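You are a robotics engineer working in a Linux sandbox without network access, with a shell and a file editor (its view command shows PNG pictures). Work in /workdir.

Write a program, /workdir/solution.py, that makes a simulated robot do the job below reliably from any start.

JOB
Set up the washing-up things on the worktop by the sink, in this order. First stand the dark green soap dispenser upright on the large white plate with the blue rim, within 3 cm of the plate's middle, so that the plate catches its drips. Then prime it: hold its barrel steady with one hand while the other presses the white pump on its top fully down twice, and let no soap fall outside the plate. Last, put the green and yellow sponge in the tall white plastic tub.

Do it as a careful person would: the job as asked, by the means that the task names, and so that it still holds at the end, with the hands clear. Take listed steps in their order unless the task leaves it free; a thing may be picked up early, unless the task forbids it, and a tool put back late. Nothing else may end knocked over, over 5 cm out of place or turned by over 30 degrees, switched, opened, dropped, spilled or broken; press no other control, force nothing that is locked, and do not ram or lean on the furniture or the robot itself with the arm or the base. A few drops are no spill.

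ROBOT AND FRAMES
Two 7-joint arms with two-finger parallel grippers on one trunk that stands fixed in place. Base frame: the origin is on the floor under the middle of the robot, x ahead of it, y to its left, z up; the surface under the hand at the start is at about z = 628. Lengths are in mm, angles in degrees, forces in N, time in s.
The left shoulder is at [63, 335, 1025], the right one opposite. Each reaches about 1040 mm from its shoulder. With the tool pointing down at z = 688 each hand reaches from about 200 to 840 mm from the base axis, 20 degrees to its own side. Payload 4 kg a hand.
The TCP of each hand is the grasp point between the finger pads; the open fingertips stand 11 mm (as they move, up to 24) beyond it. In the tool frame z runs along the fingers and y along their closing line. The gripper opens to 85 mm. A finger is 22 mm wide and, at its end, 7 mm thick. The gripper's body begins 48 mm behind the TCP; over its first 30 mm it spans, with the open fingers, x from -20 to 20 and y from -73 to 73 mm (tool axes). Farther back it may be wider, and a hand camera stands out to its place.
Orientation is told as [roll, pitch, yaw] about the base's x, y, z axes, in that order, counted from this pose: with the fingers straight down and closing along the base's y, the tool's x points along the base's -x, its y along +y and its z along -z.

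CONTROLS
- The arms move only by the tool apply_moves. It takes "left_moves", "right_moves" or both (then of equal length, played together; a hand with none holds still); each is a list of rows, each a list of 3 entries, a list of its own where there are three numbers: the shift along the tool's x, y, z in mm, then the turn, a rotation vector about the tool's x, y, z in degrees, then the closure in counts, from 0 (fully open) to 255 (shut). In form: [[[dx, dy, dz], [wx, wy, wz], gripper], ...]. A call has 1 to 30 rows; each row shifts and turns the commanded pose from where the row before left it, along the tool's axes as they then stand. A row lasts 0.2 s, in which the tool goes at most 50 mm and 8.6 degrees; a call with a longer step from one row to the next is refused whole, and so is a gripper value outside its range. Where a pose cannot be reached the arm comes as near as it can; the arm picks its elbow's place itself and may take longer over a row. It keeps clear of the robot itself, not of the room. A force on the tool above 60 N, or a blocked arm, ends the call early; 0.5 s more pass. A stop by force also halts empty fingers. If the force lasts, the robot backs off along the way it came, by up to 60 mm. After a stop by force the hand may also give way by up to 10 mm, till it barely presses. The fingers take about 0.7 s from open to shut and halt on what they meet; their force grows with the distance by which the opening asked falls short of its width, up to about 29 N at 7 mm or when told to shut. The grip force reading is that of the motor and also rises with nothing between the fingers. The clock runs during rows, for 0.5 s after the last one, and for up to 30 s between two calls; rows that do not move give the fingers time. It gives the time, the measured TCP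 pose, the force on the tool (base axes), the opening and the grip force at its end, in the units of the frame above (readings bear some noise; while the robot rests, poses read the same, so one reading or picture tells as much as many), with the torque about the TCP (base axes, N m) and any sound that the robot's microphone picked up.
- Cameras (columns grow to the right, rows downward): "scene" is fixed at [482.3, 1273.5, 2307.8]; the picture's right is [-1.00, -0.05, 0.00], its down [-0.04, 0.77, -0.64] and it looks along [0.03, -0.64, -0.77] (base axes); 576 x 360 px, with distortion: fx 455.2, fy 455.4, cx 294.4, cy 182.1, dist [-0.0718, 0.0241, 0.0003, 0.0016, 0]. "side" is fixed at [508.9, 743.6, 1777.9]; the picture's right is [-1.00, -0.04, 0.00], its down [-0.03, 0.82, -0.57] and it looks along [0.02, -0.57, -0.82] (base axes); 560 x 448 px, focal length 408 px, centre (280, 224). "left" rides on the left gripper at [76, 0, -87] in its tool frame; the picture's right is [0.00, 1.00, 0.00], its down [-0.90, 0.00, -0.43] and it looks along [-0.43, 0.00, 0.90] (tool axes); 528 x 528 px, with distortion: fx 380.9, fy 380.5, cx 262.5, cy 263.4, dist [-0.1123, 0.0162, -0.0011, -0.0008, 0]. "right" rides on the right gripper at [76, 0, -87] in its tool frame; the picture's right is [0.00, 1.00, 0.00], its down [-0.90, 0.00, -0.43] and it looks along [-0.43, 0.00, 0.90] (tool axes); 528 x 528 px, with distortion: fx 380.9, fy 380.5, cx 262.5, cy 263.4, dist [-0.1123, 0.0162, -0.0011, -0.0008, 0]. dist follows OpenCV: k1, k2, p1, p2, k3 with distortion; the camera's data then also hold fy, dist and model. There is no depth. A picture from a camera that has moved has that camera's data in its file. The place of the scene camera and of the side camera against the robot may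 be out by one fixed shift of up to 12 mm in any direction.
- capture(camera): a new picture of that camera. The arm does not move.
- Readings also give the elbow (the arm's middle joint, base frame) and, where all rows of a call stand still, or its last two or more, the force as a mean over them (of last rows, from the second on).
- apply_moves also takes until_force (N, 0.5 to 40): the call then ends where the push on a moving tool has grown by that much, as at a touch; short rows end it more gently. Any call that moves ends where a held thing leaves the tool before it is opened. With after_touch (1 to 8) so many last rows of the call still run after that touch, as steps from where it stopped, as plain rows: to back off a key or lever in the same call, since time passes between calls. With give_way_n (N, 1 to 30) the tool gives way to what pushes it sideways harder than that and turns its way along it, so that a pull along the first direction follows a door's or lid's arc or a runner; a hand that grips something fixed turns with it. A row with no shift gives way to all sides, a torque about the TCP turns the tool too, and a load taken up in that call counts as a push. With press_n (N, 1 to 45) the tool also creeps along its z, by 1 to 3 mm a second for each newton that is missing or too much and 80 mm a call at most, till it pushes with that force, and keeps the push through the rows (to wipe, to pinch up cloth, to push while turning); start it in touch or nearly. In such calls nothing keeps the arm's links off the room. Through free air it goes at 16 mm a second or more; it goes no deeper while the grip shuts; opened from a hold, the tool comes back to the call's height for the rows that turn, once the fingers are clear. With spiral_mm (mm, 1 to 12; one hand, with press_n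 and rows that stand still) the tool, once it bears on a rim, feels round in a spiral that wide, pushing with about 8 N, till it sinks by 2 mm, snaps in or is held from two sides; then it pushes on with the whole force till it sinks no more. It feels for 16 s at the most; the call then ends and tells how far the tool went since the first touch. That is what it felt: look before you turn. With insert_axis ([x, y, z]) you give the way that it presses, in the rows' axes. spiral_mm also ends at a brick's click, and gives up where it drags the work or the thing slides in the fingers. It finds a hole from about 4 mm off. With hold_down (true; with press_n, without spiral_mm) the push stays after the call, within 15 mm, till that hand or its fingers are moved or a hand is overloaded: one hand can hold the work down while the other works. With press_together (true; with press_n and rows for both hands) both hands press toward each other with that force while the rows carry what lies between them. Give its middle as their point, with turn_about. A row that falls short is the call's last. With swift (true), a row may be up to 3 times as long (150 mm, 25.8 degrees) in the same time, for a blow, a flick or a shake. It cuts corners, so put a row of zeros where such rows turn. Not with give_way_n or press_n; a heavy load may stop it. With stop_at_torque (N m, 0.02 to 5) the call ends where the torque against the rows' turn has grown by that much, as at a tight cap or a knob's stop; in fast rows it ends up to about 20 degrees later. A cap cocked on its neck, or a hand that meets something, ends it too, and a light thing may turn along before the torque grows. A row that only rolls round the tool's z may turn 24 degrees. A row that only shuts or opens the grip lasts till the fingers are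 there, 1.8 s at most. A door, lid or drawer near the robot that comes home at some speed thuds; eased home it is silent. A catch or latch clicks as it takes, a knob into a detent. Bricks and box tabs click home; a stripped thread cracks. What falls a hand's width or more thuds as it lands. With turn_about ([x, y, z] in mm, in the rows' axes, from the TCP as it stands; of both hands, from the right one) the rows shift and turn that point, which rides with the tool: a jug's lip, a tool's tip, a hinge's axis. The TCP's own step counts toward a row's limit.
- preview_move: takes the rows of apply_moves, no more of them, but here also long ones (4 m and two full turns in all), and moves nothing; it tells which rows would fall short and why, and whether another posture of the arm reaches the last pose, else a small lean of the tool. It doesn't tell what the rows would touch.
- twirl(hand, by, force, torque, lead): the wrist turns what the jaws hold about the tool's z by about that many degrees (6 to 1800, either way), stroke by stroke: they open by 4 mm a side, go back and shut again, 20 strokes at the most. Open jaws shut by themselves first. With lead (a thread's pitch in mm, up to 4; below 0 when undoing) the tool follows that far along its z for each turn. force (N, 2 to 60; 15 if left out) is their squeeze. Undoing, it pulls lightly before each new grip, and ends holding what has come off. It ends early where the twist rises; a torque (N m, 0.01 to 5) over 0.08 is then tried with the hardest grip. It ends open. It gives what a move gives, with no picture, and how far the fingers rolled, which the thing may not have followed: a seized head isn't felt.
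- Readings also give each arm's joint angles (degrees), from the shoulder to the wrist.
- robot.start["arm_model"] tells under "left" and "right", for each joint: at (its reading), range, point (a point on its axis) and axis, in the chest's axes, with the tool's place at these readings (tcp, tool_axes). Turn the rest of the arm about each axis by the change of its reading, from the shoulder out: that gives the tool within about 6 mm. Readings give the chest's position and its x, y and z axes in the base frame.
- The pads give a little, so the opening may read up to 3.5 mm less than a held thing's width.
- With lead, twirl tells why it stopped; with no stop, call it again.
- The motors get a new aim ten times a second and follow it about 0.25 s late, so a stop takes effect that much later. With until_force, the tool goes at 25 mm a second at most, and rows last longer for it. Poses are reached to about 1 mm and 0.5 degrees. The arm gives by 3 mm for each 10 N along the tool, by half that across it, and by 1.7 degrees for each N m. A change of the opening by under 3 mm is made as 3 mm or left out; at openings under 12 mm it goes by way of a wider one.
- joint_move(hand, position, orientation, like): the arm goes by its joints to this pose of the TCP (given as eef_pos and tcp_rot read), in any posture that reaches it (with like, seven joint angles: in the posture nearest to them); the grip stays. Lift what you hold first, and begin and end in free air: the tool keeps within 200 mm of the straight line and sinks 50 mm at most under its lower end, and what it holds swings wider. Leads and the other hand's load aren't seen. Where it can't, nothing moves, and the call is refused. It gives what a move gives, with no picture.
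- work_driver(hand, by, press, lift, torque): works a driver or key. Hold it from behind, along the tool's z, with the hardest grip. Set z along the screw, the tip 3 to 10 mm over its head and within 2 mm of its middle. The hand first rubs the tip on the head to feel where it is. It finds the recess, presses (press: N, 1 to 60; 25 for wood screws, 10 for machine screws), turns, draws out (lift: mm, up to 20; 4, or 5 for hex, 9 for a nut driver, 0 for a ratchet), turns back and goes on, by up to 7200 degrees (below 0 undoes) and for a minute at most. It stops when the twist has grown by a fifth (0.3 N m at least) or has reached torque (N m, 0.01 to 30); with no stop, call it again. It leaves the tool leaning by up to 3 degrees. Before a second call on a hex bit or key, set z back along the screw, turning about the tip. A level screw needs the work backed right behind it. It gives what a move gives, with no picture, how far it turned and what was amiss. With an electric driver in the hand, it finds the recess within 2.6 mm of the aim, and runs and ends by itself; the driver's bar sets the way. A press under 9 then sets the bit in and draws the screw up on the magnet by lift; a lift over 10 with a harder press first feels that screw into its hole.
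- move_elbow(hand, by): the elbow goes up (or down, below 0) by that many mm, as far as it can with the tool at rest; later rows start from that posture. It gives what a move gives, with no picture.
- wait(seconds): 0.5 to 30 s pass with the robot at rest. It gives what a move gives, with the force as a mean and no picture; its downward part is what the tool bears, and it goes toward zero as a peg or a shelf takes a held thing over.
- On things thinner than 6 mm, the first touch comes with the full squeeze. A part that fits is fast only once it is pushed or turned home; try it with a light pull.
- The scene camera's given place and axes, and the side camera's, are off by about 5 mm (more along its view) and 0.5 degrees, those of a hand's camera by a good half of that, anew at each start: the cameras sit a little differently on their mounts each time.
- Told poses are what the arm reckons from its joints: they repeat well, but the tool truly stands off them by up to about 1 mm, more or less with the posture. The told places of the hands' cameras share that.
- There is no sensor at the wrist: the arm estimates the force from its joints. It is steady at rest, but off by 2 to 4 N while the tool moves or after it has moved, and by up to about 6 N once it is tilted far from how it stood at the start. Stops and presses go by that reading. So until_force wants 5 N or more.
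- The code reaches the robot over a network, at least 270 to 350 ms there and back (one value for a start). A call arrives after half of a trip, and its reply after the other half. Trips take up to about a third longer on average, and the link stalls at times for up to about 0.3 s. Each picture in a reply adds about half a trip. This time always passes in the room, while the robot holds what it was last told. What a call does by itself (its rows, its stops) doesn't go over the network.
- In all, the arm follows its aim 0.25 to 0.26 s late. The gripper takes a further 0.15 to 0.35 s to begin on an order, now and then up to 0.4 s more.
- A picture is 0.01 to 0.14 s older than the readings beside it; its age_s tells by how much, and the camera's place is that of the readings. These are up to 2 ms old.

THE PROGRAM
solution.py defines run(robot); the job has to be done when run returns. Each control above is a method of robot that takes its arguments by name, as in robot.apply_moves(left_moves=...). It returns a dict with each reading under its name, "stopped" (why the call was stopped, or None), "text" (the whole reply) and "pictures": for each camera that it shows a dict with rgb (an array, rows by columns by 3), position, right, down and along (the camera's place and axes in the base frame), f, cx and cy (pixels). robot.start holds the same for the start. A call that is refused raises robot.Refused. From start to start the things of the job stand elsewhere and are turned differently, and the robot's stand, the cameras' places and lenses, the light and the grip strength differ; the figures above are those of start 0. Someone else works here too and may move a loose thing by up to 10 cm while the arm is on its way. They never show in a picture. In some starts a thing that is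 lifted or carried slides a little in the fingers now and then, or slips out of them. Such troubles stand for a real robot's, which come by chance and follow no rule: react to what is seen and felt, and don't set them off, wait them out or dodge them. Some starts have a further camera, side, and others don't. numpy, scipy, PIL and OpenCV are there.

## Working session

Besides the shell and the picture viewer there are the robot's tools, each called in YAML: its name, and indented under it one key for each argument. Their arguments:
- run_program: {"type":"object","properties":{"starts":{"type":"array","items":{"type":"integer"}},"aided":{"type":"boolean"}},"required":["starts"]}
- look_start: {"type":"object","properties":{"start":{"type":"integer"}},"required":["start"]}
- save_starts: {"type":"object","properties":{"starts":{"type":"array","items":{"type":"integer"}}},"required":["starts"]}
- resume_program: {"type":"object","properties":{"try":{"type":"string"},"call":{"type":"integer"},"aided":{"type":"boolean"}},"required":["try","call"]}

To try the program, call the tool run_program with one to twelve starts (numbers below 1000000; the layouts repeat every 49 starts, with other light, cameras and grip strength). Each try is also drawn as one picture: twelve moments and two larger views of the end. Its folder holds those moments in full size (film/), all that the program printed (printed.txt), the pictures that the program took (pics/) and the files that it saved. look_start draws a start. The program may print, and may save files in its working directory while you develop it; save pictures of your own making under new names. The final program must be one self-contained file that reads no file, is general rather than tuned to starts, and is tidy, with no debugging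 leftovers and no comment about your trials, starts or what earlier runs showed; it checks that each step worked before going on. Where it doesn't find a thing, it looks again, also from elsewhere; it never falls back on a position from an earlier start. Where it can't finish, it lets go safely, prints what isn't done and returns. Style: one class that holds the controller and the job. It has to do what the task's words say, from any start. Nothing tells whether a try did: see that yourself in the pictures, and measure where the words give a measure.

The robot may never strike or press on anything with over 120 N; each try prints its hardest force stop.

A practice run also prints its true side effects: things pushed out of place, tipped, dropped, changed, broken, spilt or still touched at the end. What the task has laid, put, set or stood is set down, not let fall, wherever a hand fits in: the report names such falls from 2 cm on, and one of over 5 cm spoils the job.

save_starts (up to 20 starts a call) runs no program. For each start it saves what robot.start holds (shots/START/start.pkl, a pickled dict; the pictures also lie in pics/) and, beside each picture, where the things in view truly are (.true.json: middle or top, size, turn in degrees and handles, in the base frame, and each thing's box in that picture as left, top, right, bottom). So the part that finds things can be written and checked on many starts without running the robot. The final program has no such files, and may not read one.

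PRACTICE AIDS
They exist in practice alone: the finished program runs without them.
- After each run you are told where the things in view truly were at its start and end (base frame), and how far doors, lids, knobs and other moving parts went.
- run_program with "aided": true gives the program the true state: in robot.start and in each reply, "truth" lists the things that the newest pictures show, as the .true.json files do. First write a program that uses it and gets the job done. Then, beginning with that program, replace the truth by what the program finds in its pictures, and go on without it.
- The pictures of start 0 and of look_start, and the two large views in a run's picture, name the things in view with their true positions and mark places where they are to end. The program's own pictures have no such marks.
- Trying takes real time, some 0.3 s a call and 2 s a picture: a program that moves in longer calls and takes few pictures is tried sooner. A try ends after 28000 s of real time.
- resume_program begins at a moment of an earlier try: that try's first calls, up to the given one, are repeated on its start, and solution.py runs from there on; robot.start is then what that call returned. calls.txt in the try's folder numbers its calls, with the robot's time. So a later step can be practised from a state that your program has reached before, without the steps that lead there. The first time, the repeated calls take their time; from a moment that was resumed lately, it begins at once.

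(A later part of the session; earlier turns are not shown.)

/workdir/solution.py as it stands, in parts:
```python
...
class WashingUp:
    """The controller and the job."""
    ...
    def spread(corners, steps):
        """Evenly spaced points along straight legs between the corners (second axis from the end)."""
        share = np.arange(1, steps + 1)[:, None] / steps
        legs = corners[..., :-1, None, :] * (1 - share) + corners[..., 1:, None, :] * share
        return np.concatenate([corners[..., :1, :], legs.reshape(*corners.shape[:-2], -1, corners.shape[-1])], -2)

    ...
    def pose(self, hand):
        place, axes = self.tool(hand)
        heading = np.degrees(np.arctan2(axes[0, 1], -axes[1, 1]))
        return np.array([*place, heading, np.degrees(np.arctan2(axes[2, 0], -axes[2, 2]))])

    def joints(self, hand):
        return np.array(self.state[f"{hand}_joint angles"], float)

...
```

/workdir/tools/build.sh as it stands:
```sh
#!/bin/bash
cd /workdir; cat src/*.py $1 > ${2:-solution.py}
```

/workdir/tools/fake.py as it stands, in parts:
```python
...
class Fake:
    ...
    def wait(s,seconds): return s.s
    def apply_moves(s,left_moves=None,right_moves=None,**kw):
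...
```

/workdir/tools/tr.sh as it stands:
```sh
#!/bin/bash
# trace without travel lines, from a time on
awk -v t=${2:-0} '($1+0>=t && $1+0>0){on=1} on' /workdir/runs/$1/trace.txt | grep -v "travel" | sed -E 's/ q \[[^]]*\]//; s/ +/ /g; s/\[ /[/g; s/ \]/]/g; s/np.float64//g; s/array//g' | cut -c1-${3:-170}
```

```bash
cd /workdir && cat src/50_job.py
```

```text
    # ------------------------------------------------------------------ looking around

    def survey(self):
        """Finds the worktop's corner and everything that stands on the worktop."""
        views = [self.view(hand, self.robot.start["pictures"][hand]) for hand in HANDS if self.state is self.robot.start]
        for y in (130, -30, 290):
            self.go_to("left", np.array([[430.0, y, WORKTOP + 380, 0, 28]]), 0)
            views.append(self.look("left"))
            if self.find_corner(views):
                break
        else:
            raise Setback("the worktop's edges were not found")
        ahead, rise = self.choices((0, -30, 30, 60), (0, 20, 40))
        for hand, pose in LOOKOUTS:
            poses = np.tile(np.add(pose, (*self.corner, WORKTOP, 0, 0)), (len(rise), 1))
            self.go_to(hand, self.shifted(poses, ahead, 0, rise), np.abs(ahead) + rise)
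            views.append(self.look(hand))
        self.find_corner(views)
        missing = [name for name in ("plate", "dispenser", "tub", "sponge", "glass", "bowl") if not self.find(name, views)]
        for view in self.search() if missing else ():
            views.append(view)
            missing = [name for name in missing if not self.find(name, views)]
            if not missing:
                break
        self.find_clutter(views)

    def look_at(self, hand, point, slant=15.0, distance=330.0):
        """A view of a point, from about this far and this far off the vertical."""
        heading = np.degrees(np.arctan2(*(point - self.arms[hand]["point"][1])[1::-1]))
        turn, tilt, farther = self.choices(range(-90, 91, 15), (0, 12, -12, 25), (0, -40, 40, 90))
        poses = np.stack([*np.broadcast_arrays(*point, heading + turn), slant + tilt + 15], -1)
        axes, (ahead, down) = self.axes(poses), (np.sin(np.radians(slant + tilt)), np.cos(np.radians(slant + tilt)))
        poses = self.shifted(poses, -(distance + farther) * ahead, 0, (distance + farther) * down)
        poses[:, :3] -= axes @ CAMERA
        self.go_to(hand, poses, 0.4 * np.abs(turn) + 2 * np.abs(tilt) + 0.4 * np.abs(farther))
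        return self.look(hand)

    def search(self):
        """Views of the worktop and the sink's ledge from further places, one by one."""
        for hand, spot, slant in SEARCH:
            try:
                if hand not in self.held:
                    yield self.look_at(hand, np.add((*spot, 50), (*self.corner, WORKTOP)), slant, 380)
            except Setback:
                continue

    def locate(self, name, hand, **how):
        """Finds a thing afresh: where it was last seen, and failing that anywhere by the sink."""
        if name in self.things:
            point = self.things[name]["place"] + (0, 0, 60 * (name in ("dispenser", "tub")))
            if self.find(name, [self.look_at(hand, point, **how)]):
                return
        views = []
        for view in self.search():
            views.append(view)
            if self.find(name, views):
                return
        raise Setback(f"the {name} was not found")

    def still_there(self, name, hand, within=12):
        """Measures a thing's place again from where a hand is and tells whether it is about where it was."""
        before = self.things[name]
        return self.find(name, [self.look(hand)]) and np.linalg.norm(self.things[name]["place"] - before["place"]) < within

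    # ------------------------------------------------------------------ holding

    def take_hold(self, hand, name, asked, expected):
        """Closes the fingers on a thing and checks by the opening that nothing else is between them."""
        if abs(self.set_gap(hand, asked) - expected) > 5:
            raise Setback(f"the {hand} hand missed the {name}")
        (place, axes), thing = self.tool(hand), self.things[name]
        self.held[hand] = {"name": name, "gap": self.gap(hand), "from": self.pose(hand),
                           "offset": (thing["place"] - place) @ axes, "turn": axes.T @ thing["axes"]}

    def holds(self, hand):
        """Whether a hand still has what it took. The sponge is too soft to feel, so it is looked at."""
        if self.held[hand]["name"] == "sponge":
            return self.match([self.look(hand)], self.parts("sponge", self.things["sponge"])) > 0.2
        return self.gap(hand) > self.held[hand]["gap"] - 10

    def check_hold(self, hand):
        if not self.holds(hand):
            raise Setback(f"the {self.held[hand]['name']} is not in the {hand} hand")

    def let_go(self, hand, gap=OPEN):
        self.held.pop(hand, None)
        self.set_gap(hand, gap)

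    def put_back(self, hand):
        """Sets what a hand holds down where it was taken from."""
        origin = self.held[hand]["from"]
        if np.linalg.norm((origin - self.pose(hand))[:2]) > 10:
            self.carry(hand, self.shifted(origin, up=25))
        self.slide(hand, self.shifted(origin, up=-3), pace=2.5, until_force=6)

    # ------------------------------------------------------------------ the dispenser

    def nozzle(self):
        return np.degrees(np.arctan2(*self.things["dispenser"]["axes"][1::-1, 0]))

    def barrel_grip(self, foot, grip, room, cost_of, short=(0,), after=None):
        """The best way for the right hand in from the side to a barrel: cost, first posture and poses."""
        heading, back = self.choices(np.arange(-90, 121, 5), short)
        poses = self.shifted(np.stack(np.broadcast_arrays(*foot[:2], foot[2] + grip[1], heading, grip[0]), -1), -2 - back)
        corners = np.stack([self.shifted(poses, -STAND_OFF), poses, self.shifted(poses, up=12)], 1)
        cost = cost_of(heading) + grip[2] + back ** 2
        return self.choose("right", corners, self.hand_balls(OPEN), room, cost, 12, -2, after)

    def pump_room(self, *without):
        """The right hand's obstacles, with only the pump left of the dispenser."""
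        room = self.obstacles("right", ["dispenser", "bags", *without])
        room["posts"] += self.posts_of("dispenser")[2:]
        return room

    def grip_over_plate(self, grip, after=None):
        """The best side grip at the plate's middle."""
        return self.barrel_grip(self.ground(*self.things["plate"]["place"][:2]), grip,
                                self.obstacles("right", ["dispenser", "bags", "arm"]),
                                lambda heading: 0.2 * np.abs(heading - 40), (0, 4, 8, 12, 17, 22), after)

    def grip_barrel(self, way, posture):
        """Takes the right hand to the start of a way in, aims it afresh and shuts it on the barrel."""
        self.travel("right", posture)
        before = self.things["dispenser"]
        if not self.still_there("dispenser", "right", 20):
            raise Setback("the dispenser is no longer where it was")
        across = self.level(way[0, 3] + 90)
        shift = across * ((self.things["dispenser"]["place"] - before["place"]) @ across)
        self.things["dispenser"] = {**before, "place": before["place"] + shift}
        way = way[:2] + (*shift, 0, 0)
        self.slide("right", self.shifted(way[0], 10), way[1], pace=10)
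        self.take_hold("right", "dispenser", 0, 73.5)

    def watch_plate(self):
        """Looks down on the plate with the left hand and notes whether the dispenser stands in its middle."""
        for _ in range(2):
            before = self.things.get("plate")
            self.locate("plate", "left", slant=0, distance=440)
            if before and np.linalg.norm(self.things["plate"]["place"] - before["place"]) < 20:
                break
        found = self.find_on_plate(self.last_view["left"])
        if found:
            self.things["dispenser"] = found
        self.on_plate = bool(found) and np.linalg.norm((found["place"] - self.things["plate"]["place"])[:2]) < 27
        return self.on_plate

    def check_plate(self):
        if not self.watch_plate():
            raise Setback("the dispenser does not stand in the plate's middle")

    def stand_dispenser(self):
        """Carries the dispenser to the middle of the plate and sets it down."""
        if self.watch_plate():
            return
        if self.fetched or "dispenser" not in self.things:
            self.locate("dispenser", "right", slant=52, distance=320)
            self.watch_plate()
        self.fetched = True
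        plans = []
        for grip in BARREL_GRIPS:
            cost, posture, way = self.barrel_grip(self.things["dispenser"]["place"], grip, self.pump_room(),
                                                  lambda heading: 0.3 * np.abs(heading - 15))
            if cost < np.inf:
                plans.append((cost + self.grip_over_plate(grip, (way[0], posture))[0], grip, way, posture))
        _, grip, way, posture = self.cheapest(plans, "no way to take the dispenser to the plate")
        self.grip_barrel(way, posture)
        self.slide("right", self.shifted(self.pose("right"), up=16), pace=6)
        for _ in range(4):
            self.check_hold("right")
            way = self.cheapest([self.grip_over_plate(grip)], "the plate is out of the right hand's reach")[2]
            self.carry("right", self.shifted(way[1], up=PLATE_HEIGHT - PLATE_FLOOR + 22))
            if self.still_there("plate", "left"):
                break
        else:
            raise Setback("the plate was not found under the dispenser")
        self.check_hold("right")
        if not self.slide("right", self.shifted(way[1], up=-14), pace=2.5, until_force=6):
            raise Setback("the dispenser did not touch the plate")
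        if not self.still_there("plate", "left"):
            raise Setback("the plate is no longer under the dispenser")
        self.let_go("right")
        self.slide("right", self.shifted(self.pose("right"), -STAND_OFF, 0, 2), pace=12)
        self.check_plate()

    def turn_dispenser(self, wanted):
        """Takes the dispenser by its head with the left hand and turns its nozzle toward a heading."""
        head, owed = self.things["dispenser"]["place"] + (0, 0, HEAD[1][1]), self.wrap(wanted - self.nozzle())
        askew, lean, turn = self.choices(np.add.outer((0, 180), (-24, 0, 24)).ravel(), (0, 15, 30),
                                         np.add.outer((0, -360 * np.sign(owed)), np.arange(-90, 91, 15)).ravel() + owed)
        poses = np.stack(np.broadcast_arrays(*head, self.wrap(self.nozzle() + askew), lean), -1)
        poses[:, :3] -= self.axes(poses)[..., 2] * 14 + (0, 0, 5)
        corners = np.stack([self.shifted(poses, up=45), poses, self.shifted(poses, up=6, turn=turn),
                            self.shifted(poses, up=45, turn=turn)], 1)
        left = np.abs(self.wrap(owed - turn))
        cost = np.where((left < abs(owed) - 10) & (np.abs(turn) < 200), 1.5 * np.maximum(left - 15, 0), np.inf)
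        cost += 0.2 * np.abs(turn) + 0.5 * lean + 0.4 * np.abs(self.wrap(2 * askew))
        plan = self.choose("left", corners, self.hand_balls(55), self.obstacles("left", ["dispenser", "bags"]), cost, 15, 4)
        _, posture, way = self.cheapest([plan], "no way to turn the dispenser")
        self.travel("left", posture)
        self.set_gap("left", 55)
        self.slide("left", way[1], pace=8)
        self.take_hold("left", "dispenser", 0, 28.5)
        self.slide("left", self.shifted(way[1], up=7), pace=2)
        self.slide("left", way[2])
        self.slide("left", self.shifted(way[2], up=-6.5), pace=2)
        self.let_go("left", 55)
        self.slide("left", way[3], pace=10)
        self.set_gap("left", OPEN)

    def hold_barrel(self):
        """Grips the barrel with the right hand so that the nozzle points away from that hand."""
        def misfit(heading):
            return np.maximum(np.abs(self.wrap(heading - self.nozzle())) - 45, 0)

        def cost_of(heading):
            return 0.2 * np.abs(heading - 40) + np.minimum(2 * misfit(heading), 60)

        for _ in range(5):
            foot, room = self.things["dispenser"]["place"], self.pump_room("arm")
            plans = [self.barrel_grip(foot, grip, room, cost_of, (0, 4)) for grip in BARREL_GRIPS[:3]]
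            _, posture, way = self.cheapest(plans, "no way to hold the barrel")
            if misfit(way[1, 3]) <= 15:
                self.grip_barrel(way, posture)
                return
            self.turn_dispenser(way[1, 3])
            self.check_plate()
        raise Setback("the nozzle could not be turned away from the holding hand")

    def press_pump(self):
        """One stroke of the pump from 15 mm over it: down in steps till it yields no more, and up again."""
        top, rest = self.tool("left")[0][2] - 15, self.state["left_wrist_force"][2]
        sunk, travel, bottomed = 15 + STROKE - 4, 0.0, False
        self.nudge("left", -sunk, 2.5)
        while not bottomed and sunk < 70 and self.state["left_wrist_force"][2] - rest < 50:
            self.nudge("left", -3, 3)
            sunk, before, travel = sunk + 3, travel, top - self.tool("left")[0][2]
            bottomed = travel > STROKE - 3 and travel - before < 0.4
        self.nudge("left", sunk, 5)
        self.call("wait", seconds=1.5)
        if travel < STROKE - 3 or travel > STROKE + 6:
            raise Setback("the pump did not go down to its stop")
        self.strokes += 1

    def prime(self):
        """Holds the barrel with the right hand and presses the pump with the left one's shut fingers."""
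        self.check_plate() if self.setbacks else None
        self.hold_barrel()
        self.set_gap("left", 0)
        heading, lean = self.choices(np.arange(-180, 180, 15), (0, 10, 20, 30))
        head = self.things["dispenser"]["place"] + (0, 0, HEAD[1][1])
        poses = np.stack(np.broadcast_arrays(*head, heading, lean), -1)
        axes = self.axes(poses)
        poses[:, :3] += 8 * (lean > 0)[:, None] * axes[..., 0] - self.fingertip(0) * axes[..., 2]
        room = self.obstacles("left", ["dispenser", "bags"])
        room["balls"] = room["balls"][np.linalg.norm(room["balls"][:, :2] - head[:2], axis=1) > 66]
        corners = np.stack([self.shifted(poses, up=45), self.shifted(poses, up=-STROKE - 8)], 1)
        plan = self.choose("left", corners, self.hand_balls(0), room, 1.5 * lean + 0.1 * np.abs(heading), 20, 3)
        _, posture, way = self.cheapest([plan], "no way to reach the pump")
        self.travel("left", posture)
        self.slide("left", self.shifted(way[0], up=-30), pace=8)
        while self.strokes < 2:
            self.check_hold("right")
            self.press_pump()
        self.call("wait", seconds=2)
        self.slide("left", way[0], pace=10)
        self.let_go("right")
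        self.slide("right", self.shifted(self.pose("right"), -STAND_OFF), pace=12)
        self.set_gap("left", OPEN)
        self.check_plate()

    # ------------------------------------------------------------------ the sponge

    def grip_sponge(self, way, posture, width):
        """Takes the left hand to the start of a way in, aims it afresh and closes it lightly on the sponge."""
        self.travel("left", posture)
        before = self.things["sponge"]
        if not self.still_there("sponge", "left"):
            raise Setback("the sponge is no longer where it was")
        way = way[:2] + (*(self.things["sponge"]["place"] - before["place"])[:2], 0, 0, 0)
        self.set_gap("left", width + 20)
        self.slide("left", way[0] + 0.2 * (way[1] - way[0]), way[1], pace=10)
        self.take_hold("left", "sponge", width - SQUEEZE, width - SQUEEZE)
        self.slide("left", self.shifted(self.pose("left"), up=25), pace=8)

    def standing_place(self, grip, tip, width, after=None):
        """The best way to set the sponge on its end, once the hand at this grip has leant by tip."""
        sponge, axes = self.things["sponge"], self.axes(grip)
        ahead, aside, turn = self.choices(*[np.arange(-200, 201, 40)] * 2, np.arange(-120, 121, 20))
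        poses = np.stack(np.broadcast_arrays(sponge["place"][0] + ahead, sponge["place"][1] + aside,
                                             WORKTOP + SPONGE[0] / 2, grip[3] + turn, grip[4] + tip), -1)
        room = self.obstacles("left", ["sponge", "worktop", "bags"])
        columns = np.stack(np.broadcast_arrays(*poses.T[:2, :, None], WORKTOP + np.array([20, 80, 140, 200]), 35), -1)
        free, inward = self.clearance(columns, room), (poses[:, :2] - self.corner).min(1)
        cost = 0.25 * np.hypot(ahead, aside) + 0.2 * np.abs(turn) + 2 * np.maximum(45 - free, 0) + 2 * np.maximum(90 - inward, 0)
        cost[(free < 10) | (inward < 50) | (poses[:, 1] - self.corner[1] > WORK_AREA[1][1] - 50)] = np.inf
        poses[:, :3] -= self.axes(poses) @ ((sponge["place"] - grip[:3]) @ axes)
        corners = np.stack([self.shifted(poses, up=25), poses, self.shifted(poses, -60 * np.sign(tip), 0, 45)], 1)
        return self.choose("left", corners, self.hand_balls(width + 16), room, cost, 20, 5, after)

    def stand_sponge(self):
        """Stands the lying sponge on its end, so that it can be taken by its thin side."""
        sponge, plans = self.things["sponge"], []
        width, room = SPONGE[1 + (abs(sponge["axes"][2, 1]) > 0.5)], self.obstacles("left", ["sponge", "worktop", "bags"])
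        along = np.degrees(np.arctan2(*sponge["axes"][1::-1, 0]))
        for heading, (lean, tip) in itertools.product(self.wrap(along + np.array([0, 180])), SPONGE_GRIPS):
            tips = np.stack(np.broadcast_arrays(*sponge["place"] - (0, 0, 5), heading, np.full(3, lean)), -1)
            poses = self.shifted(tips, np.sign(tip) * np.array([10, 0, 20]), 0, 10 * abs(np.sin(np.radians(lean))) - 6)
            poses[:, :3] -= self.axes(poses)[..., 2] * self.fingertip(width - SQUEEZE)
            corners = np.stack([self.shifted(poses, up=75), poses], 1)
            cost, posture, way = self.choose("left", corners, self.hand_balls(width + 20), room, np.array([0, 20, 20]), 10, 0)
            if cost < np.inf:
                plans.append((cost + self.standing_place(way[1], tip, width, (way[0], posture))[0], tip, way, posture))
        _, tip, way, posture = self.cheapest(plans, "no way to stand the sponge up")
        self.grip_sponge(way, posture, width)
        self.check_hold("left")
        way = self.cheapest([self.standing_place(self.pose("left"), tip, width)], "no place to stand the sponge")[2]
        self.carry("left", way[0])
        self.check_hold("left")
        self.slide("left", self.shifted(way[1], up=1), pace=4)
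        self.let_go("left", width + 16)
        self.slide("left", way[2], pace=10)
        self.set_gap("left", OPEN)

    def tub_entry(self, grip, after=None):
        """The best way down into the tub for the upright sponge, taken at this grip."""
        tub, lean, reach = self.things["tub"]["place"], grip[4], grip[2] - WORKTOP
        now = self.pose("left")[3] if after is None else after[0][3]
        turn, tilt, short, ahead = self.choices(np.arange(-240, 241, 15), (0, 15, 30), (3, 7, 11, 16, 22), (0, 5, 10))
        corners = []
        for height, share in ((TUB[1][1] + 14, 1), (TUB[1][1] - 50, 0.45), (TUB_FLOOR + short, 0)):
            angle = np.radians(tilt * share * np.sign(lean + 1))
            foot = np.stack(np.broadcast_arrays(*tub[:2], tub[2] + height, now + turn, lean + np.degrees(angle)), -1)
            corners.append(self.shifted(foot, ahead * np.sign(lean) + (14 - reach) * np.sin(angle), 0,
                                        reach * np.cos(angle) + 30 * np.abs(np.sin(angle))))
        top = self.placed(np.array([(-22, 0, 14, 10), (22, 0, 14, 10.0)]), np.zeros(3), self.axes(np.array([0, 0, 0, 0, lean])).T)
        return self.choose("left", np.stack(corners, 1), np.concatenate([self.hand_balls(SPONGE[2] + 3), top]),
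                           self.obstacles("left", ["sponge", "bags"]), tilt + 0.25 * short ** 2 + ahead + 0.15 * np.abs(turn), 4, 1.5, after)

    def put_sponge_in_tub(self):
        """Takes the standing sponge by its thin side and lowers it to the tub's floor."""
        sponge, room, plans = self.things["sponge"], self.obstacles("left", ["sponge", "bags"]), []
        across = np.degrees(np.arctan2(*sponge["axes"][1::-1, 1]))
        for heading, lean in itertools.product(self.wrap(across + np.array([0, 180])), (0, 12, 22, 32, -12, -22, -32)):
            pose = np.array([*sponge["place"][:2], WORKTOP + SPONGE[0] + 5, heading, lean])
            corners = np.array([[self.shifted(pose, up=70), pose]])
            cost, posture, way = self.choose("left", corners, self.hand_balls(SPONGE[2] + 20), room, 0.5 * abs(lean), 15, 3)
            if cost < np.inf:
                plans.append((cost + self.tub_entry(pose, (way[0], posture))[0], way, posture))
        _, grip, posture = self.cheapest(plans, "no way to take the sponge into the tub")
        self.grip_sponge(grip, posture, SPONGE[2])
        for _ in range(4):
            self.check_hold("left")
            way = self.cheapest([self.tub_entry(grip[1])], "no way into the tub")[2]
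            self.carry("left", way[0])
            if self.still_there("tub", "left"):
                break
        else:
            raise Setback("the tub was not found under the sponge")
        self.check_hold("left")
        way = self.cheapest([self.tub_entry(grip[1])], "no way into the tub")[2]
        self.slide("left", *way[:2], pace=8)
        self.slide("left", way[2], pace=4, until_force=7)
        self.let_go("left", SPONGE[2] + 3)
        self.slide("left", way[1], way[0], pace=10)

    def see_sponge_in_tub(self, view):
        """Whether a view into the tub shows the sponge there."""
        spots = self.turned([(radius, 80) for radius in (6, 18, 30, 40)]) + self.things["tub"]["place"]
        return np.mean(self.sample(view, "sponge", spots) > 0.3) > 0.12

    def stow_sponge(self):
        self.go_to("right", np.array([[330, self.corner[1] - 150, 1100, 0, 50], [330, -335, 1150, 0, 40.0]]), np.array([0, 30]))
        self.locate("tub", "left", slant=30, distance=380)
        for _ in range(4):
            self.locate("sponge", "left")
            if abs(self.things["sponge"]["axes"][2, 0]) > 0.9:
                break
            self.stand_sponge()
        else:
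            raise Setback("the sponge does not stay on its end")
        self.put_sponge_in_tub()
        self.set_gap("left", OPEN)
        self.stowed = self.see_sponge_in_tub(self.look("left"))
        if not self.stowed:
            raise Setback("the sponge is not to be seen in the tub")
        self.back_off("left")

    # ------------------------------------------------------------------ the job

    def recover(self):
        """Sets down what the hands still hold and draws them back into free air."""
        for hand in HANDS:
            for action in (self.put_back, self.let_go, self.back_off):
                try:
                    if action != self.put_back or (hand in self.held and self.holds(hand)):
                        action(hand)
                except Setback as setback:
                    print(f"Setback while clearing the hands: {setback}.")

    def run(self):
        while self.setbacks < MOST_SETBACKS:
            try:
                if self.clutter is None:
                    self.survey()
                if not self.on_plate:
                    self.stand_dispenser()
                if self.strokes < 2:
                    self.prime()
                if not self.stowed:
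                    self.stow_sponge()
                self.check_plate()
                print("Done.")
                return
            except Setback as setback:
                print(f"Setback: {setback}.")
                self.setbacks += 1
                self.recover()
        steps = (("the dispenser is not on the plate", self.on_plate), ("the dispenser is not primed", self.strokes == 2),
                 ("the sponge is not in the tub", self.stowed))
        print("Not finished:", "; ".join(words for words, done in steps if not done) or "the last check failed")
```

```bash
cd /workdir && cat tools/dbg.py; tools/tr.sh 011_start119
```

```text
class Logged(WashingUp):
    def __init__(self, robot):
        super().__init__(robot)
        self.trace = open("trace.txt", "w")
        self.n = 0
        np.set_printoptions(precision=1, suppress=True, linewidth=200)

    def say(self, *a):
        print(*a, file=self.trace, flush=True)

    def call(self, control, **arguments):
        import sys
        stopped = super().call(control, **arguments)
        hand = arguments.get("hand") or ("right" if "right_moves" in arguments else "left")
        f = sys._getframe(1); names = []
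        while f and len(names) < 3:
            names.append(f.f_code.co_name); f = f.f_back
        d = self.state
        self.say(d["time"], "/".join(names[::-1]), hand[0], self.pose(hand), "F", d[hand + "_wrist_force"], "g", d[hand + "_finger_gap"],
                 d[hand + "_grip_force"], "q", np.round(self.joints(hand)).astype(int), stopped or "",
                 " ".join(l for l in d["text"].splitlines() if "sound" in l.lower() or "heard" in l.lower()))
        return stopped

    def view(self, hand, picture):
        import pickle
        self.n += 1
        pickle.dump((hand, picture, {k: v for k, v in self.state.items() if k != "pictures"}, self.things, self.corner, None, self.held,
                     {h: MOUNTS[self.mount_score[h].argmax()] for h in HANDS}), open(f"look{self.n:02d}.pkl", "wb"))
        self.say("look", self.n, hand)
        return super().view(hand, picture)

    def find(self, name, views):
        found = super().find(name, views)
        t = self.things.get(name, {})
        self.say("  find", name, found, t.get("place"), round(t.get("score", 0), 2),
                 (round(np.degrees(np.arctan2(*t["axes"][1::-1, 0]))), t["axes"][2]) if "axes" in t else "")
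        return found


    def find_on_plate(self, view):
        t = super().find_on_plate(view)
        self.say("  on plate", t and (t["place"], round(t["score"], 2), round(np.degrees(np.arctan2(*t["axes"][1::-1, 0])))))
        return t


    def recover(self):
        import sys, traceback
        tb = sys.exc_info()[2]
        self.say("RECOVER", sys.exc_info()[1], "/".join(f.name for f in traceback.extract_tb(tb)[1:]))
        super().recover()

    def holds(self, hand):
        if self.held[hand]["name"] == "sponge":
            r = super().holds(hand)
            self.say("  holds", r, round(self.match([self.last_view[hand]], self.parts("sponge", self.things["sponge"])), 2))
            return r
        return super().holds(hand)


def run(robot):
    Logged(robot).run()
look 3 left
look 4 left
look 5 left
look 6 right
look 7 right
 find plate True [752.1 411.7 810.] 0.93 
 find dispenser True [832. -96.2 814.] 0.61 (90, ([0., 0., 1.]))
 find tub True [804. 182.4 810.] 0.78 
 find sponge True [484.5 373.6 826.] 0.74 (85, ([0., 0., 1.]))
 find glass True [700.5 172.7 810.] 0.45 
 find bowl True [817.3 -280.7 814.] 0.73 
look 8 left
 find plate True [752.6 411.8 810.] 0.97 
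 on plate None
look 9 right
 find dispenser True [833. -95.7 814.] 0.84 (59, ([0., 0., 1.]))
61.4 stand_dispenser/grip_barrel/slide r [829.7 -96.2 878.3 15. 70.] F [-2.8, 1.1, -1.9] g 85.3 0.0 
63.3 grip_barrel/take_hold/set_gap r [829.9 -96.4 878.4 14.9 70.1] F [-3.0, 0.7, -1.9] g 72.7 30.1 
64.7 run/stand_dispenser/slide r [827.8 -96.4 888.5 15. 69.2] F [-5.8, 1.4, -10.2] g 72.7 29.8 
65.8 run/stand_dispenser/slide r [828. -95.4 897.1 15.3 70.4] F [-9.6, 1.1, -7.2] g 72.7 29.8 
72.1 stand_dispenser/carry/slide r [621.9 90.9 934.9 32.5 71.4] F [-3.0, 1.2, -5.5] g 72.7 29.7 
77.8 stand_dispenser/carry/slide r [747.4 409.6 887.3 45.2 68.3] F [-2.4, 1.4, -4.3] g 72.4 27.6 stopped in row 21 (right hand): the arm was blocked; the commanded pose i
RECOVER the right hand did not get through (stopped in row 21 (right hand): the arm was blocked; the commanded pose is now the measured one) stand_dispenser/carry/slide
78.8 recover/let_go/set_gap l [701.3 405.9 1146.1 6.2 14.9] F [0.8, -0.1, 2.0] g 85.3 0.0 
85.1 put_back/carry/slide r [674.2 127.3 1016.1 34.8 65.9] F [-2.3, 1.0, -5.8] g 72.4 28.2 
90.1 put_back/carry/slide r [829.1 -95.4 903.1 15.1 70.1] F [-9.2, 1.0, -4.0] g 72.4 28.1 
93.2 recover/put_back/slide r [831. -96.9 887. 15.1 70.] F [-3.2, 1.6, -3.9] g 72.4 27.7 stopped in row 11 (right hand): the force on the tool changed by as much as was a
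94.7 recover/let_go/set_gap r [830.9 -96.7 887.5 14.6 70.3] F [-3.0, 1.8, -1.5] g 85.3 0.0 
97.0 recover/back_off/slide r [752.9 -117.4 887.9 14.6 70.3] F [-3.0, 1.3, -2.6] g 85.3 0.0 
look 10 left
 find plate True [747.1 408.6 810.] 0.97 
 on plate None
look 11 right
 find dispenser True [837.4 -94.9 814.] 0.76 (-162, ([-0., 0., 1.]))
look 12 left
 find plate True [747.1 408.4 810.] 0.97 
 on plate None
look 13 right
 find dispenser True [836.8 -96.4 814.] 0.84 (29, ([0., 0., 1.]))
114.0 stand_dispenser/grip_barrel/slide r [835.2 -95.8 878.4 -15.1 70.] F [-2.3, 1.1, -1.1] g 85.3 0.0 
116.2 grip_barrel/take_hold/set_gap r [835.2 -95.8 878.5 -15. 70.] F [-2.5, 1.2, -0.7] g 73.1 29.4 
117.6 run/stand_dispenser/slide r [833.4 -95.7 884.3 -14.9 70.2] F [-4.2, 1.2, -12.8] g 73.1 29.7 
118.6 run/stand_dispenser/slide r [833.9 -96.9 884. -14.8 69.7] F [-4.6, 2.7, -12.8] g 73.1 30.1 
125.4 stand_dispenser/carry/slide r [590.6 130.4 945.3 22.2 74.1] F [-0.6, 1.2, -6.5] g 73.1 29.8 
RECOVER the right hand did not get through (it fell short) stand_dispenser/carry/slide
126.4 recover/let_go/set_gap l [696.8 403.4 1146.6 6.2 14.9] F [-0.1, -1.7, 1.0] g 85.3 0.1 
132.4 put_back/carry/slide r [831.7 -94.3 900.4 -15.1 70.1] F [-12.2, 2.5, -7.3] g 72.4 28.2 
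133.4 put_back/carry/slide r [833.1 -94.8 898.9 -15. 69.3] F [-14.3, 2.9, -9.3] g 72.4 27.9 
135.3 recover/put_back/slide r [834.5 -95.8 896.9 -15.1 69.3] F [-4.6, 1.0, -4.0] g 72.4 28.0 stopped in row 5 (right hand): the force on the tool changed by as much as w
136.7 recover/let_go/set_gap r [834.5 -95.4 898.3 -15.1 69.4] F [-2.0, 1.5, 0.0] g 85.3 0.1 
139.0 recover/back_off/slide r [757.1 -74.3 897.7 -15.1 69.4] F [-0.8, 1.8, -1.7] g 85.3 0.1 
look 14 left
 find plate True [747.1 408.4 810.] 0.97 
 on plate None
look 15 right
 find dispenser True [838.8 -98.6 814.] 0.75 (65, ([0., 0., 1.]))
look 16 left
 find plate True [746.8 408.3 810.] 0.97 
 on plate None
look 17 right
 find dispenser True [839.5 -98.9 814.] 0.85 (76, ([0., 0., 1.]))
158.1 stand_dispenser/grip_barrel/slide r [836.5 -99.5 877.8 15. 69.8] F [-3.5, 1.0, -1.2] g 85.3 0.0 
160.0 grip_barrel/take_hold/set_gap r [836.2 -99.7 878.3 14.9 69.9] F [-3.6, 1.1, -1.5] g 73.1 29.6 
161.5 run/stand_dispenser/slide r [832.8 -99.6 883.2 14.9 69.] F [-7.5, 1.3, -12.8] g 73.1 29.5 
162.5 run/stand_dispenser/slide r [832.5 -99.8 883.6 15. 69.1] F [-10.1, 1.4, -14.1] g 73.1 29.6 
168.3 stand_dispenser/carry/slide r [610.5 117.3 937.2 20.2 71.2] F [-2.3, 1.2, -5.0] g 72.4 28.2 
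173.4 stand_dispenser/carry/slide r [740.2 405.1 884.9 45.3 68.] F [-1.5, 1.0, -3.2] g 72.7 28.5 stopped in row 19 (right hand): the arm was blocked; the commanded pose i
RECOVER the right hand did not get through (stopped in row 19 (right hand): the arm was blocked; the commanded pose is now the measured one) stand_dispenser/carry/slide
174.4 recover/let_go/set_gap l [696.8 403.3 1146.6 6.2 14.9] F [-0.4, -0.9, 0.8] g 85.3 0.0 
181.0 put_back/carry/slide r [599.8 116.3 905.7 27.2 69.7] F [-3.5, 2.1, -5.9] g 72.4 28.5 
185.4 put_back/carry/slide r [832.7 -99.2 901.8 14.9 69.4] F [-10.3, 3.3, -5.9] g 72.4 26.8 
186.4 put_back/carry/slide r [832.4 -99.9 901.7 15.3 69.5] F [-15.2, 1.6, -6.0] g 72.4 27.1 
187.8 recover/put_back/slide r [832.7 -100.6 900.6 15.2 69.4] F [-4.6, 0.5, -5.5] g 72.4 26.9 stopped in row 3 (right hand): the force on the tool changed by as much as w
189.3 recover/let_go/set_gap r [833.3 -99.9 902.1 15.2 69.6] F [-3.1, 2.1, -1.4] g 85.3 0.0 
191.6 recover/back_off/slide r [756.4 -121. 902.2 15.2 69.6] F [-2.5, 2.1, -0.7] g 85.3 0.1 
```

```bash
cd /workdir && ls runs/011_start119 runs/011_start119/film | head -60; cat runs/011_start119/calls.txt | cut -c1-220 | sed -n 18,45p; grep -v travel runs/011_start119/trace.txt | sed -n 14,24p | cut -c1-250
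```

```text
runs/011_start119:
calls.txt
film
film.png
look01.pkl
look02.pkl
look03.pkl
look04.pkl
look05.pkl
look06.pkl
look07.pkl
look08.pkl
look09.pkl
look10.pkl
look11.pkl
look12.pkl
look13.pkl
look14.pkl
look15.pkl
look16.pkl
look17.pkl
pics
printed.txt
solution.py
trace.txt

runs/011_start119/film:
00_0s.png
01_18s.png
02_33s.png
03_53s.png
04_72s.png
05_85s.png
06_97s.png
07_110s.png
08_125s.png
09_151s.png
10_173s.png
11_192s.png
18 50.7 s capture
19 53.4 s joint_move
20 55.4 s joint_move
21 57.5 s joint_move
22 57.9 s capture
23 61.4 s apply_moves
24 63.3 s apply_moves
25 64.7 s apply_moves
26 65.8 s apply_moves
27 72.1 s apply_moves
28 77.8 s apply_moves
29 78.8 s apply_moves
30 85.1 s apply_moves
31 90.1 s apply_moves
32 93.2 s apply_moves
33 94.7 s apply_moves
34 97.0 s apply_moves
35 97.5 s capture
36 99.9 s joint_move
37 100.2 s capture
38 102.0 s joint_move
39 102.4 s capture
40 105.0 s joint_move
41 107.2 s joint_move
42 110.2 s joint_move
43 110.5 s capture
44 114.0 s apply_moves
45 116.2 s apply_moves
look 8 left
  find plate True [752.6 411.8 810. ] 0.97 
  on plate None
look 9 right
  find dispenser True [833.  -95.7 814. ] 0.84 (59, array([0., 0., 1.]))
61.4 stand_dispenser/grip_barrel/slide r [829.7 -96.2 878.3  15.   70. ] F [-2.8, 1.1, -1.9] g 85.3 0.0 q [ 18  57   0  92  -4 -39   2]  
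63.3 grip_barrel/take_hold/set_gap r [829.9 -96.4 878.4  14.9  70.1] F [-3.0, 0.7, -1.9] g 72.7 30.1 q [ 18  57   0  92  -4 -39   2]  
64.7 run/stand_dispenser/slide r [827.8 -96.4 888.5  15.   69.2] F [-5.8, 1.4, -10.2] g 72.7 29.8 q [ 18  55   0  92  -4 -37   2]  
65.8 run/stand_dispenser/slide r [828.  -95.4 897.1  15.3  70.4] F [-9.6, 1.1, -7.2] g 72.7 29.8 q [ 18  55   0  93  -4 -38   2]  
72.1 stand_dispenser/carry/slide r [621.9  90.9 934.9  32.5  71.4] F [-3.0, 1.2, -5.5] g 72.7 29.7 q [ 33  45  -9 114 -12 -51  12]  
77.8 stand_dispenser/carry/slide r [747.4 409.6 887.3  45.2  68.3] F [-2.4, 1.4, -4.3] g 72.4 27.6 q [ 52  83  28  22 -47  10  20] stopped in row 21 (right hand): the arm was blocked; the commanded pose is now the measured one 
```

View /workdir/runs/011_start119/film.png

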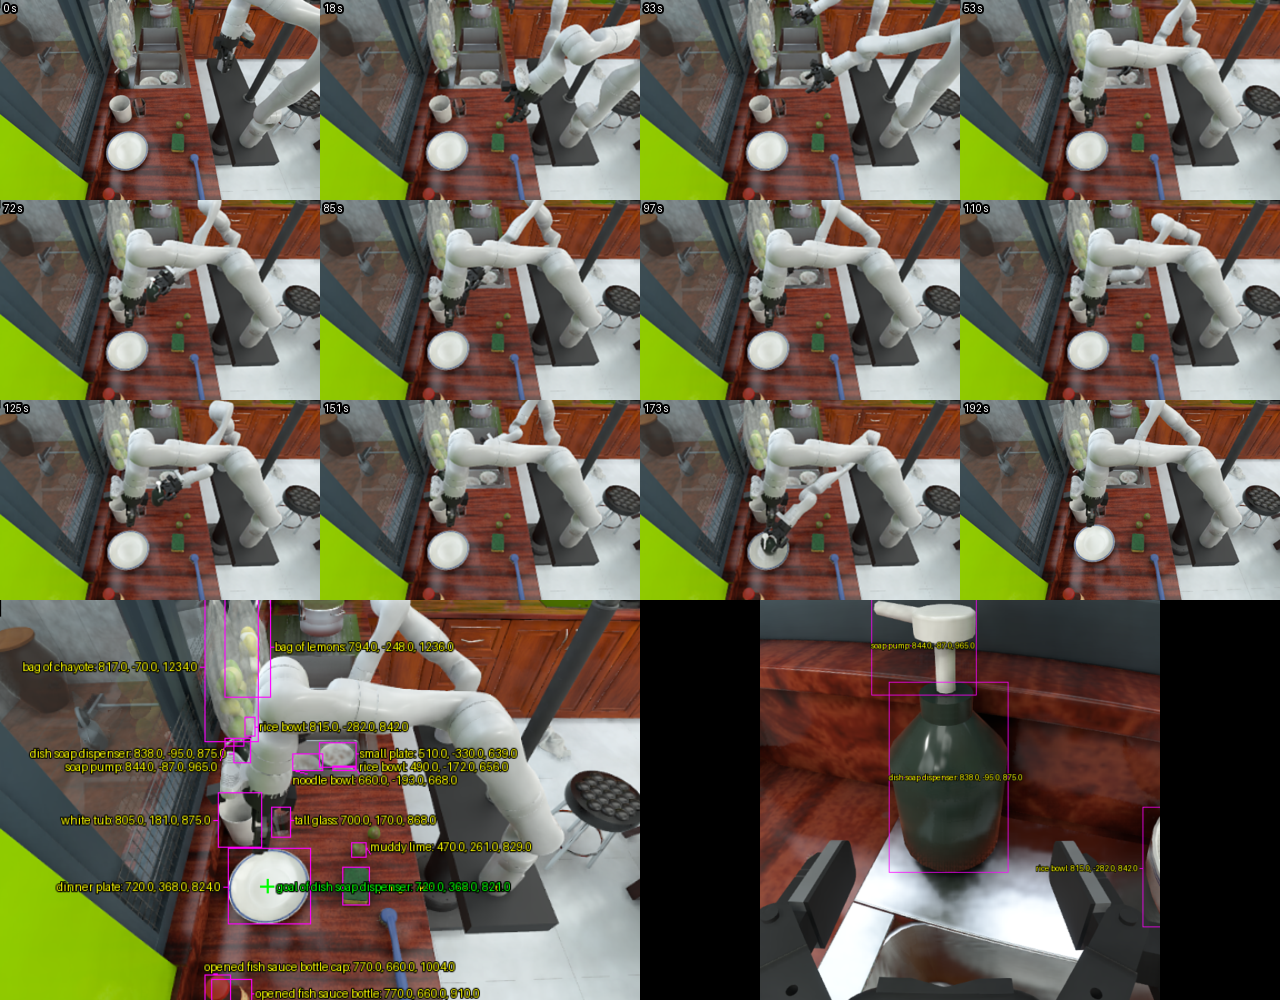

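```bash
cd /workdir && cat > tools/x_sag.py <<'EOF'


def run(robot):
    np.set_printoptions(precision=1, suppress=True, linewidth=200)
    w = WashingUp(robot)
    w.asked_gap["right"] = 0
    start = w.pose("right")
    goal = np.array([751, 410, 923, 45, 70.0])
    path = w.spread(np.array([start, goal]), 18)[1:]
    rows = w.rows("right", path)["right_moves"]
    print(robot.preview_move(right_moves=rows)["text"][:1500])
    for i in range(0, 18, 2):
        d = robot.apply_moves(right_moves=rows[i:i+2])
        w.state = d
        print(d["time"], path[i+1], w.pose("right"), d["right_wrist_force"], d["right_moment"], np.round(w.joints("right")), d["right_elbow"], d["stopped"])
    d = robot.wait(seconds=2); w.state = d
    print(d["time"], w.pose("right"), d["right_wrist_force"], d["right_moment"], np.round(w.joints("right")), d["right_elbow"], d["stopped"])
    print(d["text"])
EOF
cp solution.py out/solution_011.py; tools/build.sh tools/x_sag.py
```

```text
(no output)
```

resume_program:
  try: "011_start119"
  call: 27

```text
start 119: the program ran to its end; ended at 88 s after 11 calls; force stops 0; side effects: sink glass was pushed out of place; soap is still touched; picture: runs/012_start119/film.png
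truly, at the start (base frame, mm): dish soap dispenser middle [832.0, -96.0, 875.0], turned 151.0 degrees; dinner plate middle [755.0, 411.0, 824.0], turned 160.0 degrees; soap pump middle [837.0, -88.0, 965.0], slid to -0.0 (shut 0.0, open 14.0); sponge middle [486.0, 372.0, 826.0]; white tub middle [805.0, 181.0, 875.0], turned -90.0 degrees; sink tap spout middle [742.0, -512.0, 1154.0], turned to 0.0 degrees (shut 0.0, open 60.0); muddy lime middle [420.0, 201.0, 828.0], turned -90.0 degrees; muddy lime middle [470.0, 261.0, 829.0], turned -90.0 degrees
truly, at the end (base frame, mm): dish soap dispenser middle [750.0, 407.0, 879.0], turned 180.0 degrees; dinner plate middle [755.0, 412.0, 824.0], turned 160.0 degrees; soap pump middle [750.0, 417.0, 970.0], slid to -0.0 (shut 0.0, open 14.0); sponge middle [486.0, 372.0, 826.0]; white tub middle [806.0, 186.0, 875.0], turned -113.0 degrees; tall glass middle [776.0, 274.0, 868.0], turned -93.0 degrees; opened fish sauce bottle middle [770.0, 660.0, 910.0], turned -90.0 degrees; opened fish sauce bottle cap middle [770.0, 660.0, 1004.0], turned -90.0 degrees; muddy lime middle [470.0, 261.0, 829.0], turned -90.0 degrees; dish brush middle [400.0, 560.0, 830.0], turned -85.0 degrees; mung bean jar lid middle [760.0, 780.0, 915.0], turned -90.0 degrees; mung bean jar middle [760.0, 780.0, 865.0], turned -90.0 degrees; muddy lime middle [420.0, 201.0, 828.0], turned -90.0 degrees; top window-side drawer middle [485.0, 312.0, 608.0], slid to -0.0 (shut 0.0, open 360.0)
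truly, parts that move: soap pump slides from 0 (shut) to 14 (open) mm: -0 at the start, -0 to -0 on the way, -0 at the end; sink tap spout turns from 0 (shut) to 60 (open) degrees: 0 at the start, 0 to 0 on the way, 0 at the end; sink tap lever turns from 0 (shut) to 40 (open) degrees: -0 at the start, -0 to -0 on the way, -0 at the end; top window-side drawer slides from 0 (shut) to 360 (open) mm: -0 at the start, -0 to -0 on the way, -0 at the end
33.3  34.   71.3] [-4.5, 1.4, -4.1] [-0.06, -0.15, -0.4] [ 35.  47. -10. 107. -13. -47.  13.] [316.0, -159.0, 1311.9] None
75.1 [650.6 161.9 932.1  35.3  71.1] [650.4 163.  931.9  35.5  71.2] [-3.3, 1.5, -6.7] [0.02, -0.44, -0.23] [ 36.  50.  -9. 100. -13. -42.  14.] [320.1, -145.1, 1299.0] None
77.1 [664.9 197.3 930.8  36.7  70.9] [664.8 197.8 931.6  36.7  70.9] [-1.8, 2.3, -5.6] [-0.07, -0.19, -0.16] [ 38.  52.  -9.  93. -14. -37.  16.] [323.1, -130.9, 1286.0] None
78.3 [679.3 232.8 929.5  38.   70.8] [679.1 233.8 930.8  38.   70.6] [-4.2, 0.8, -6.5] [-0.1, -0.26, -0.09] [ 40.  55.  -8.  85. -16. -31.  17.] [326.0, -114.0, 1269.0] None
79.5 [693.6 268.2 928.2  39.4  70.6] [692.8 269.2 928.9  39.4  70.8] [-3.1, 0.5, -7.1] [0.19, -0.49, -0.1] [ 42.  58.  -6.  77. -17. -27.  18.] [329.1, -96.0, 1249.0] None
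80.7 [708.  303.7 926.9  40.8  70.5] [707.9 305.  928.5  40.7  70.7] [-3.3, -0.1, -7.0] [0.22, -0.47, 0.02] [ 44.  62.  -5.  67. -18. -20.  20.] [330.9, -78.0, 1225.1] None
82.0 [722.3 339.1 925.6  42.2  70.3] [722.8 339.8 927.2  42.   70.3] [-3.7, 1.0, -5.8] [0.04, -0.4, -0.21] [ 46.  66.  -2.  56. -21. -13.  20.] [331.9, -57.9, 1196.9] None
83.2 [736.7 374.6 924.3  43.6  70.2] [736.5 375.5 926.6  43.6  70.3] [-5.3, 0.3, -3.9] [0.0, -0.59, -0.32] [ 49.  71.   4.  43. -25.  -5.  20.] [327.9, -34.0, 1159.0] None
85.0 [751. 410. 923.  45.  70.] [748.4 407.1 887.4  44.9  68.1] [-1.9, -0.1, -3.7] [0.26, -0.37, 0.05] [ 51.  82.  20.  23. -30.   8.  11.] [327.0, -9.1, 1078.9] stopped in row 2 (right hand): the arm was blocked; the commanded pose is now the measured one
87.8 [748.6 406.8 887.4  44.9  68.1] [-2.5, 0.4, -3.6] [0.25, -0.39, 0.11] [ 51.  82.  20.  23. -30.   8.  11.] [327.9, -10.0, 1079.0] None
time: 87.8
left_eef_pos: [701.5, 406.2, 1146.3]
left_tcp_rot: [0.1, 15.0, -173.8]
left_wrist_force: [-0.4, -0.8, 0.3]
left_mean force: [-0.53, -0.86, 0.28]
left_moment: [0.17, 0.13, 0.2]
left_finger_gap: 85.3
left_grip_force: 0.1
left_joint angles: [-6.9, 39.3, 0.2, 33.2, -0.4, 92.6, 0.8]
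left_elbow: [324.1, 368.0, 1350.9]
right_eef_pos: [748.6, 406.8, 887.4]
right_tcp_rot: [-0.2, 68.1, -135.3]
right_wrist_force: [-2.5, 0.4, -3.6]
right_mean force: [-2.27, 0.46, -3.71]
right_moment: [0.25, -0.39, 0.11]
right_finger_gap: 72.4
right_grip_force: 28.3
right_joint angles: [50.9, 82.3, 19.6, 22.7, -30.5, 8.4, 10.9]
right_elbow: [327.9, -10.0, 1079.0]
chest position: [0.0, 0.1, 1024.8]
chest axes: [[1.0, 0.0, 0.0], [0.0, 1.0, 0.0], [0.0, 0.0, 1.0]]
stops so far: 1
```

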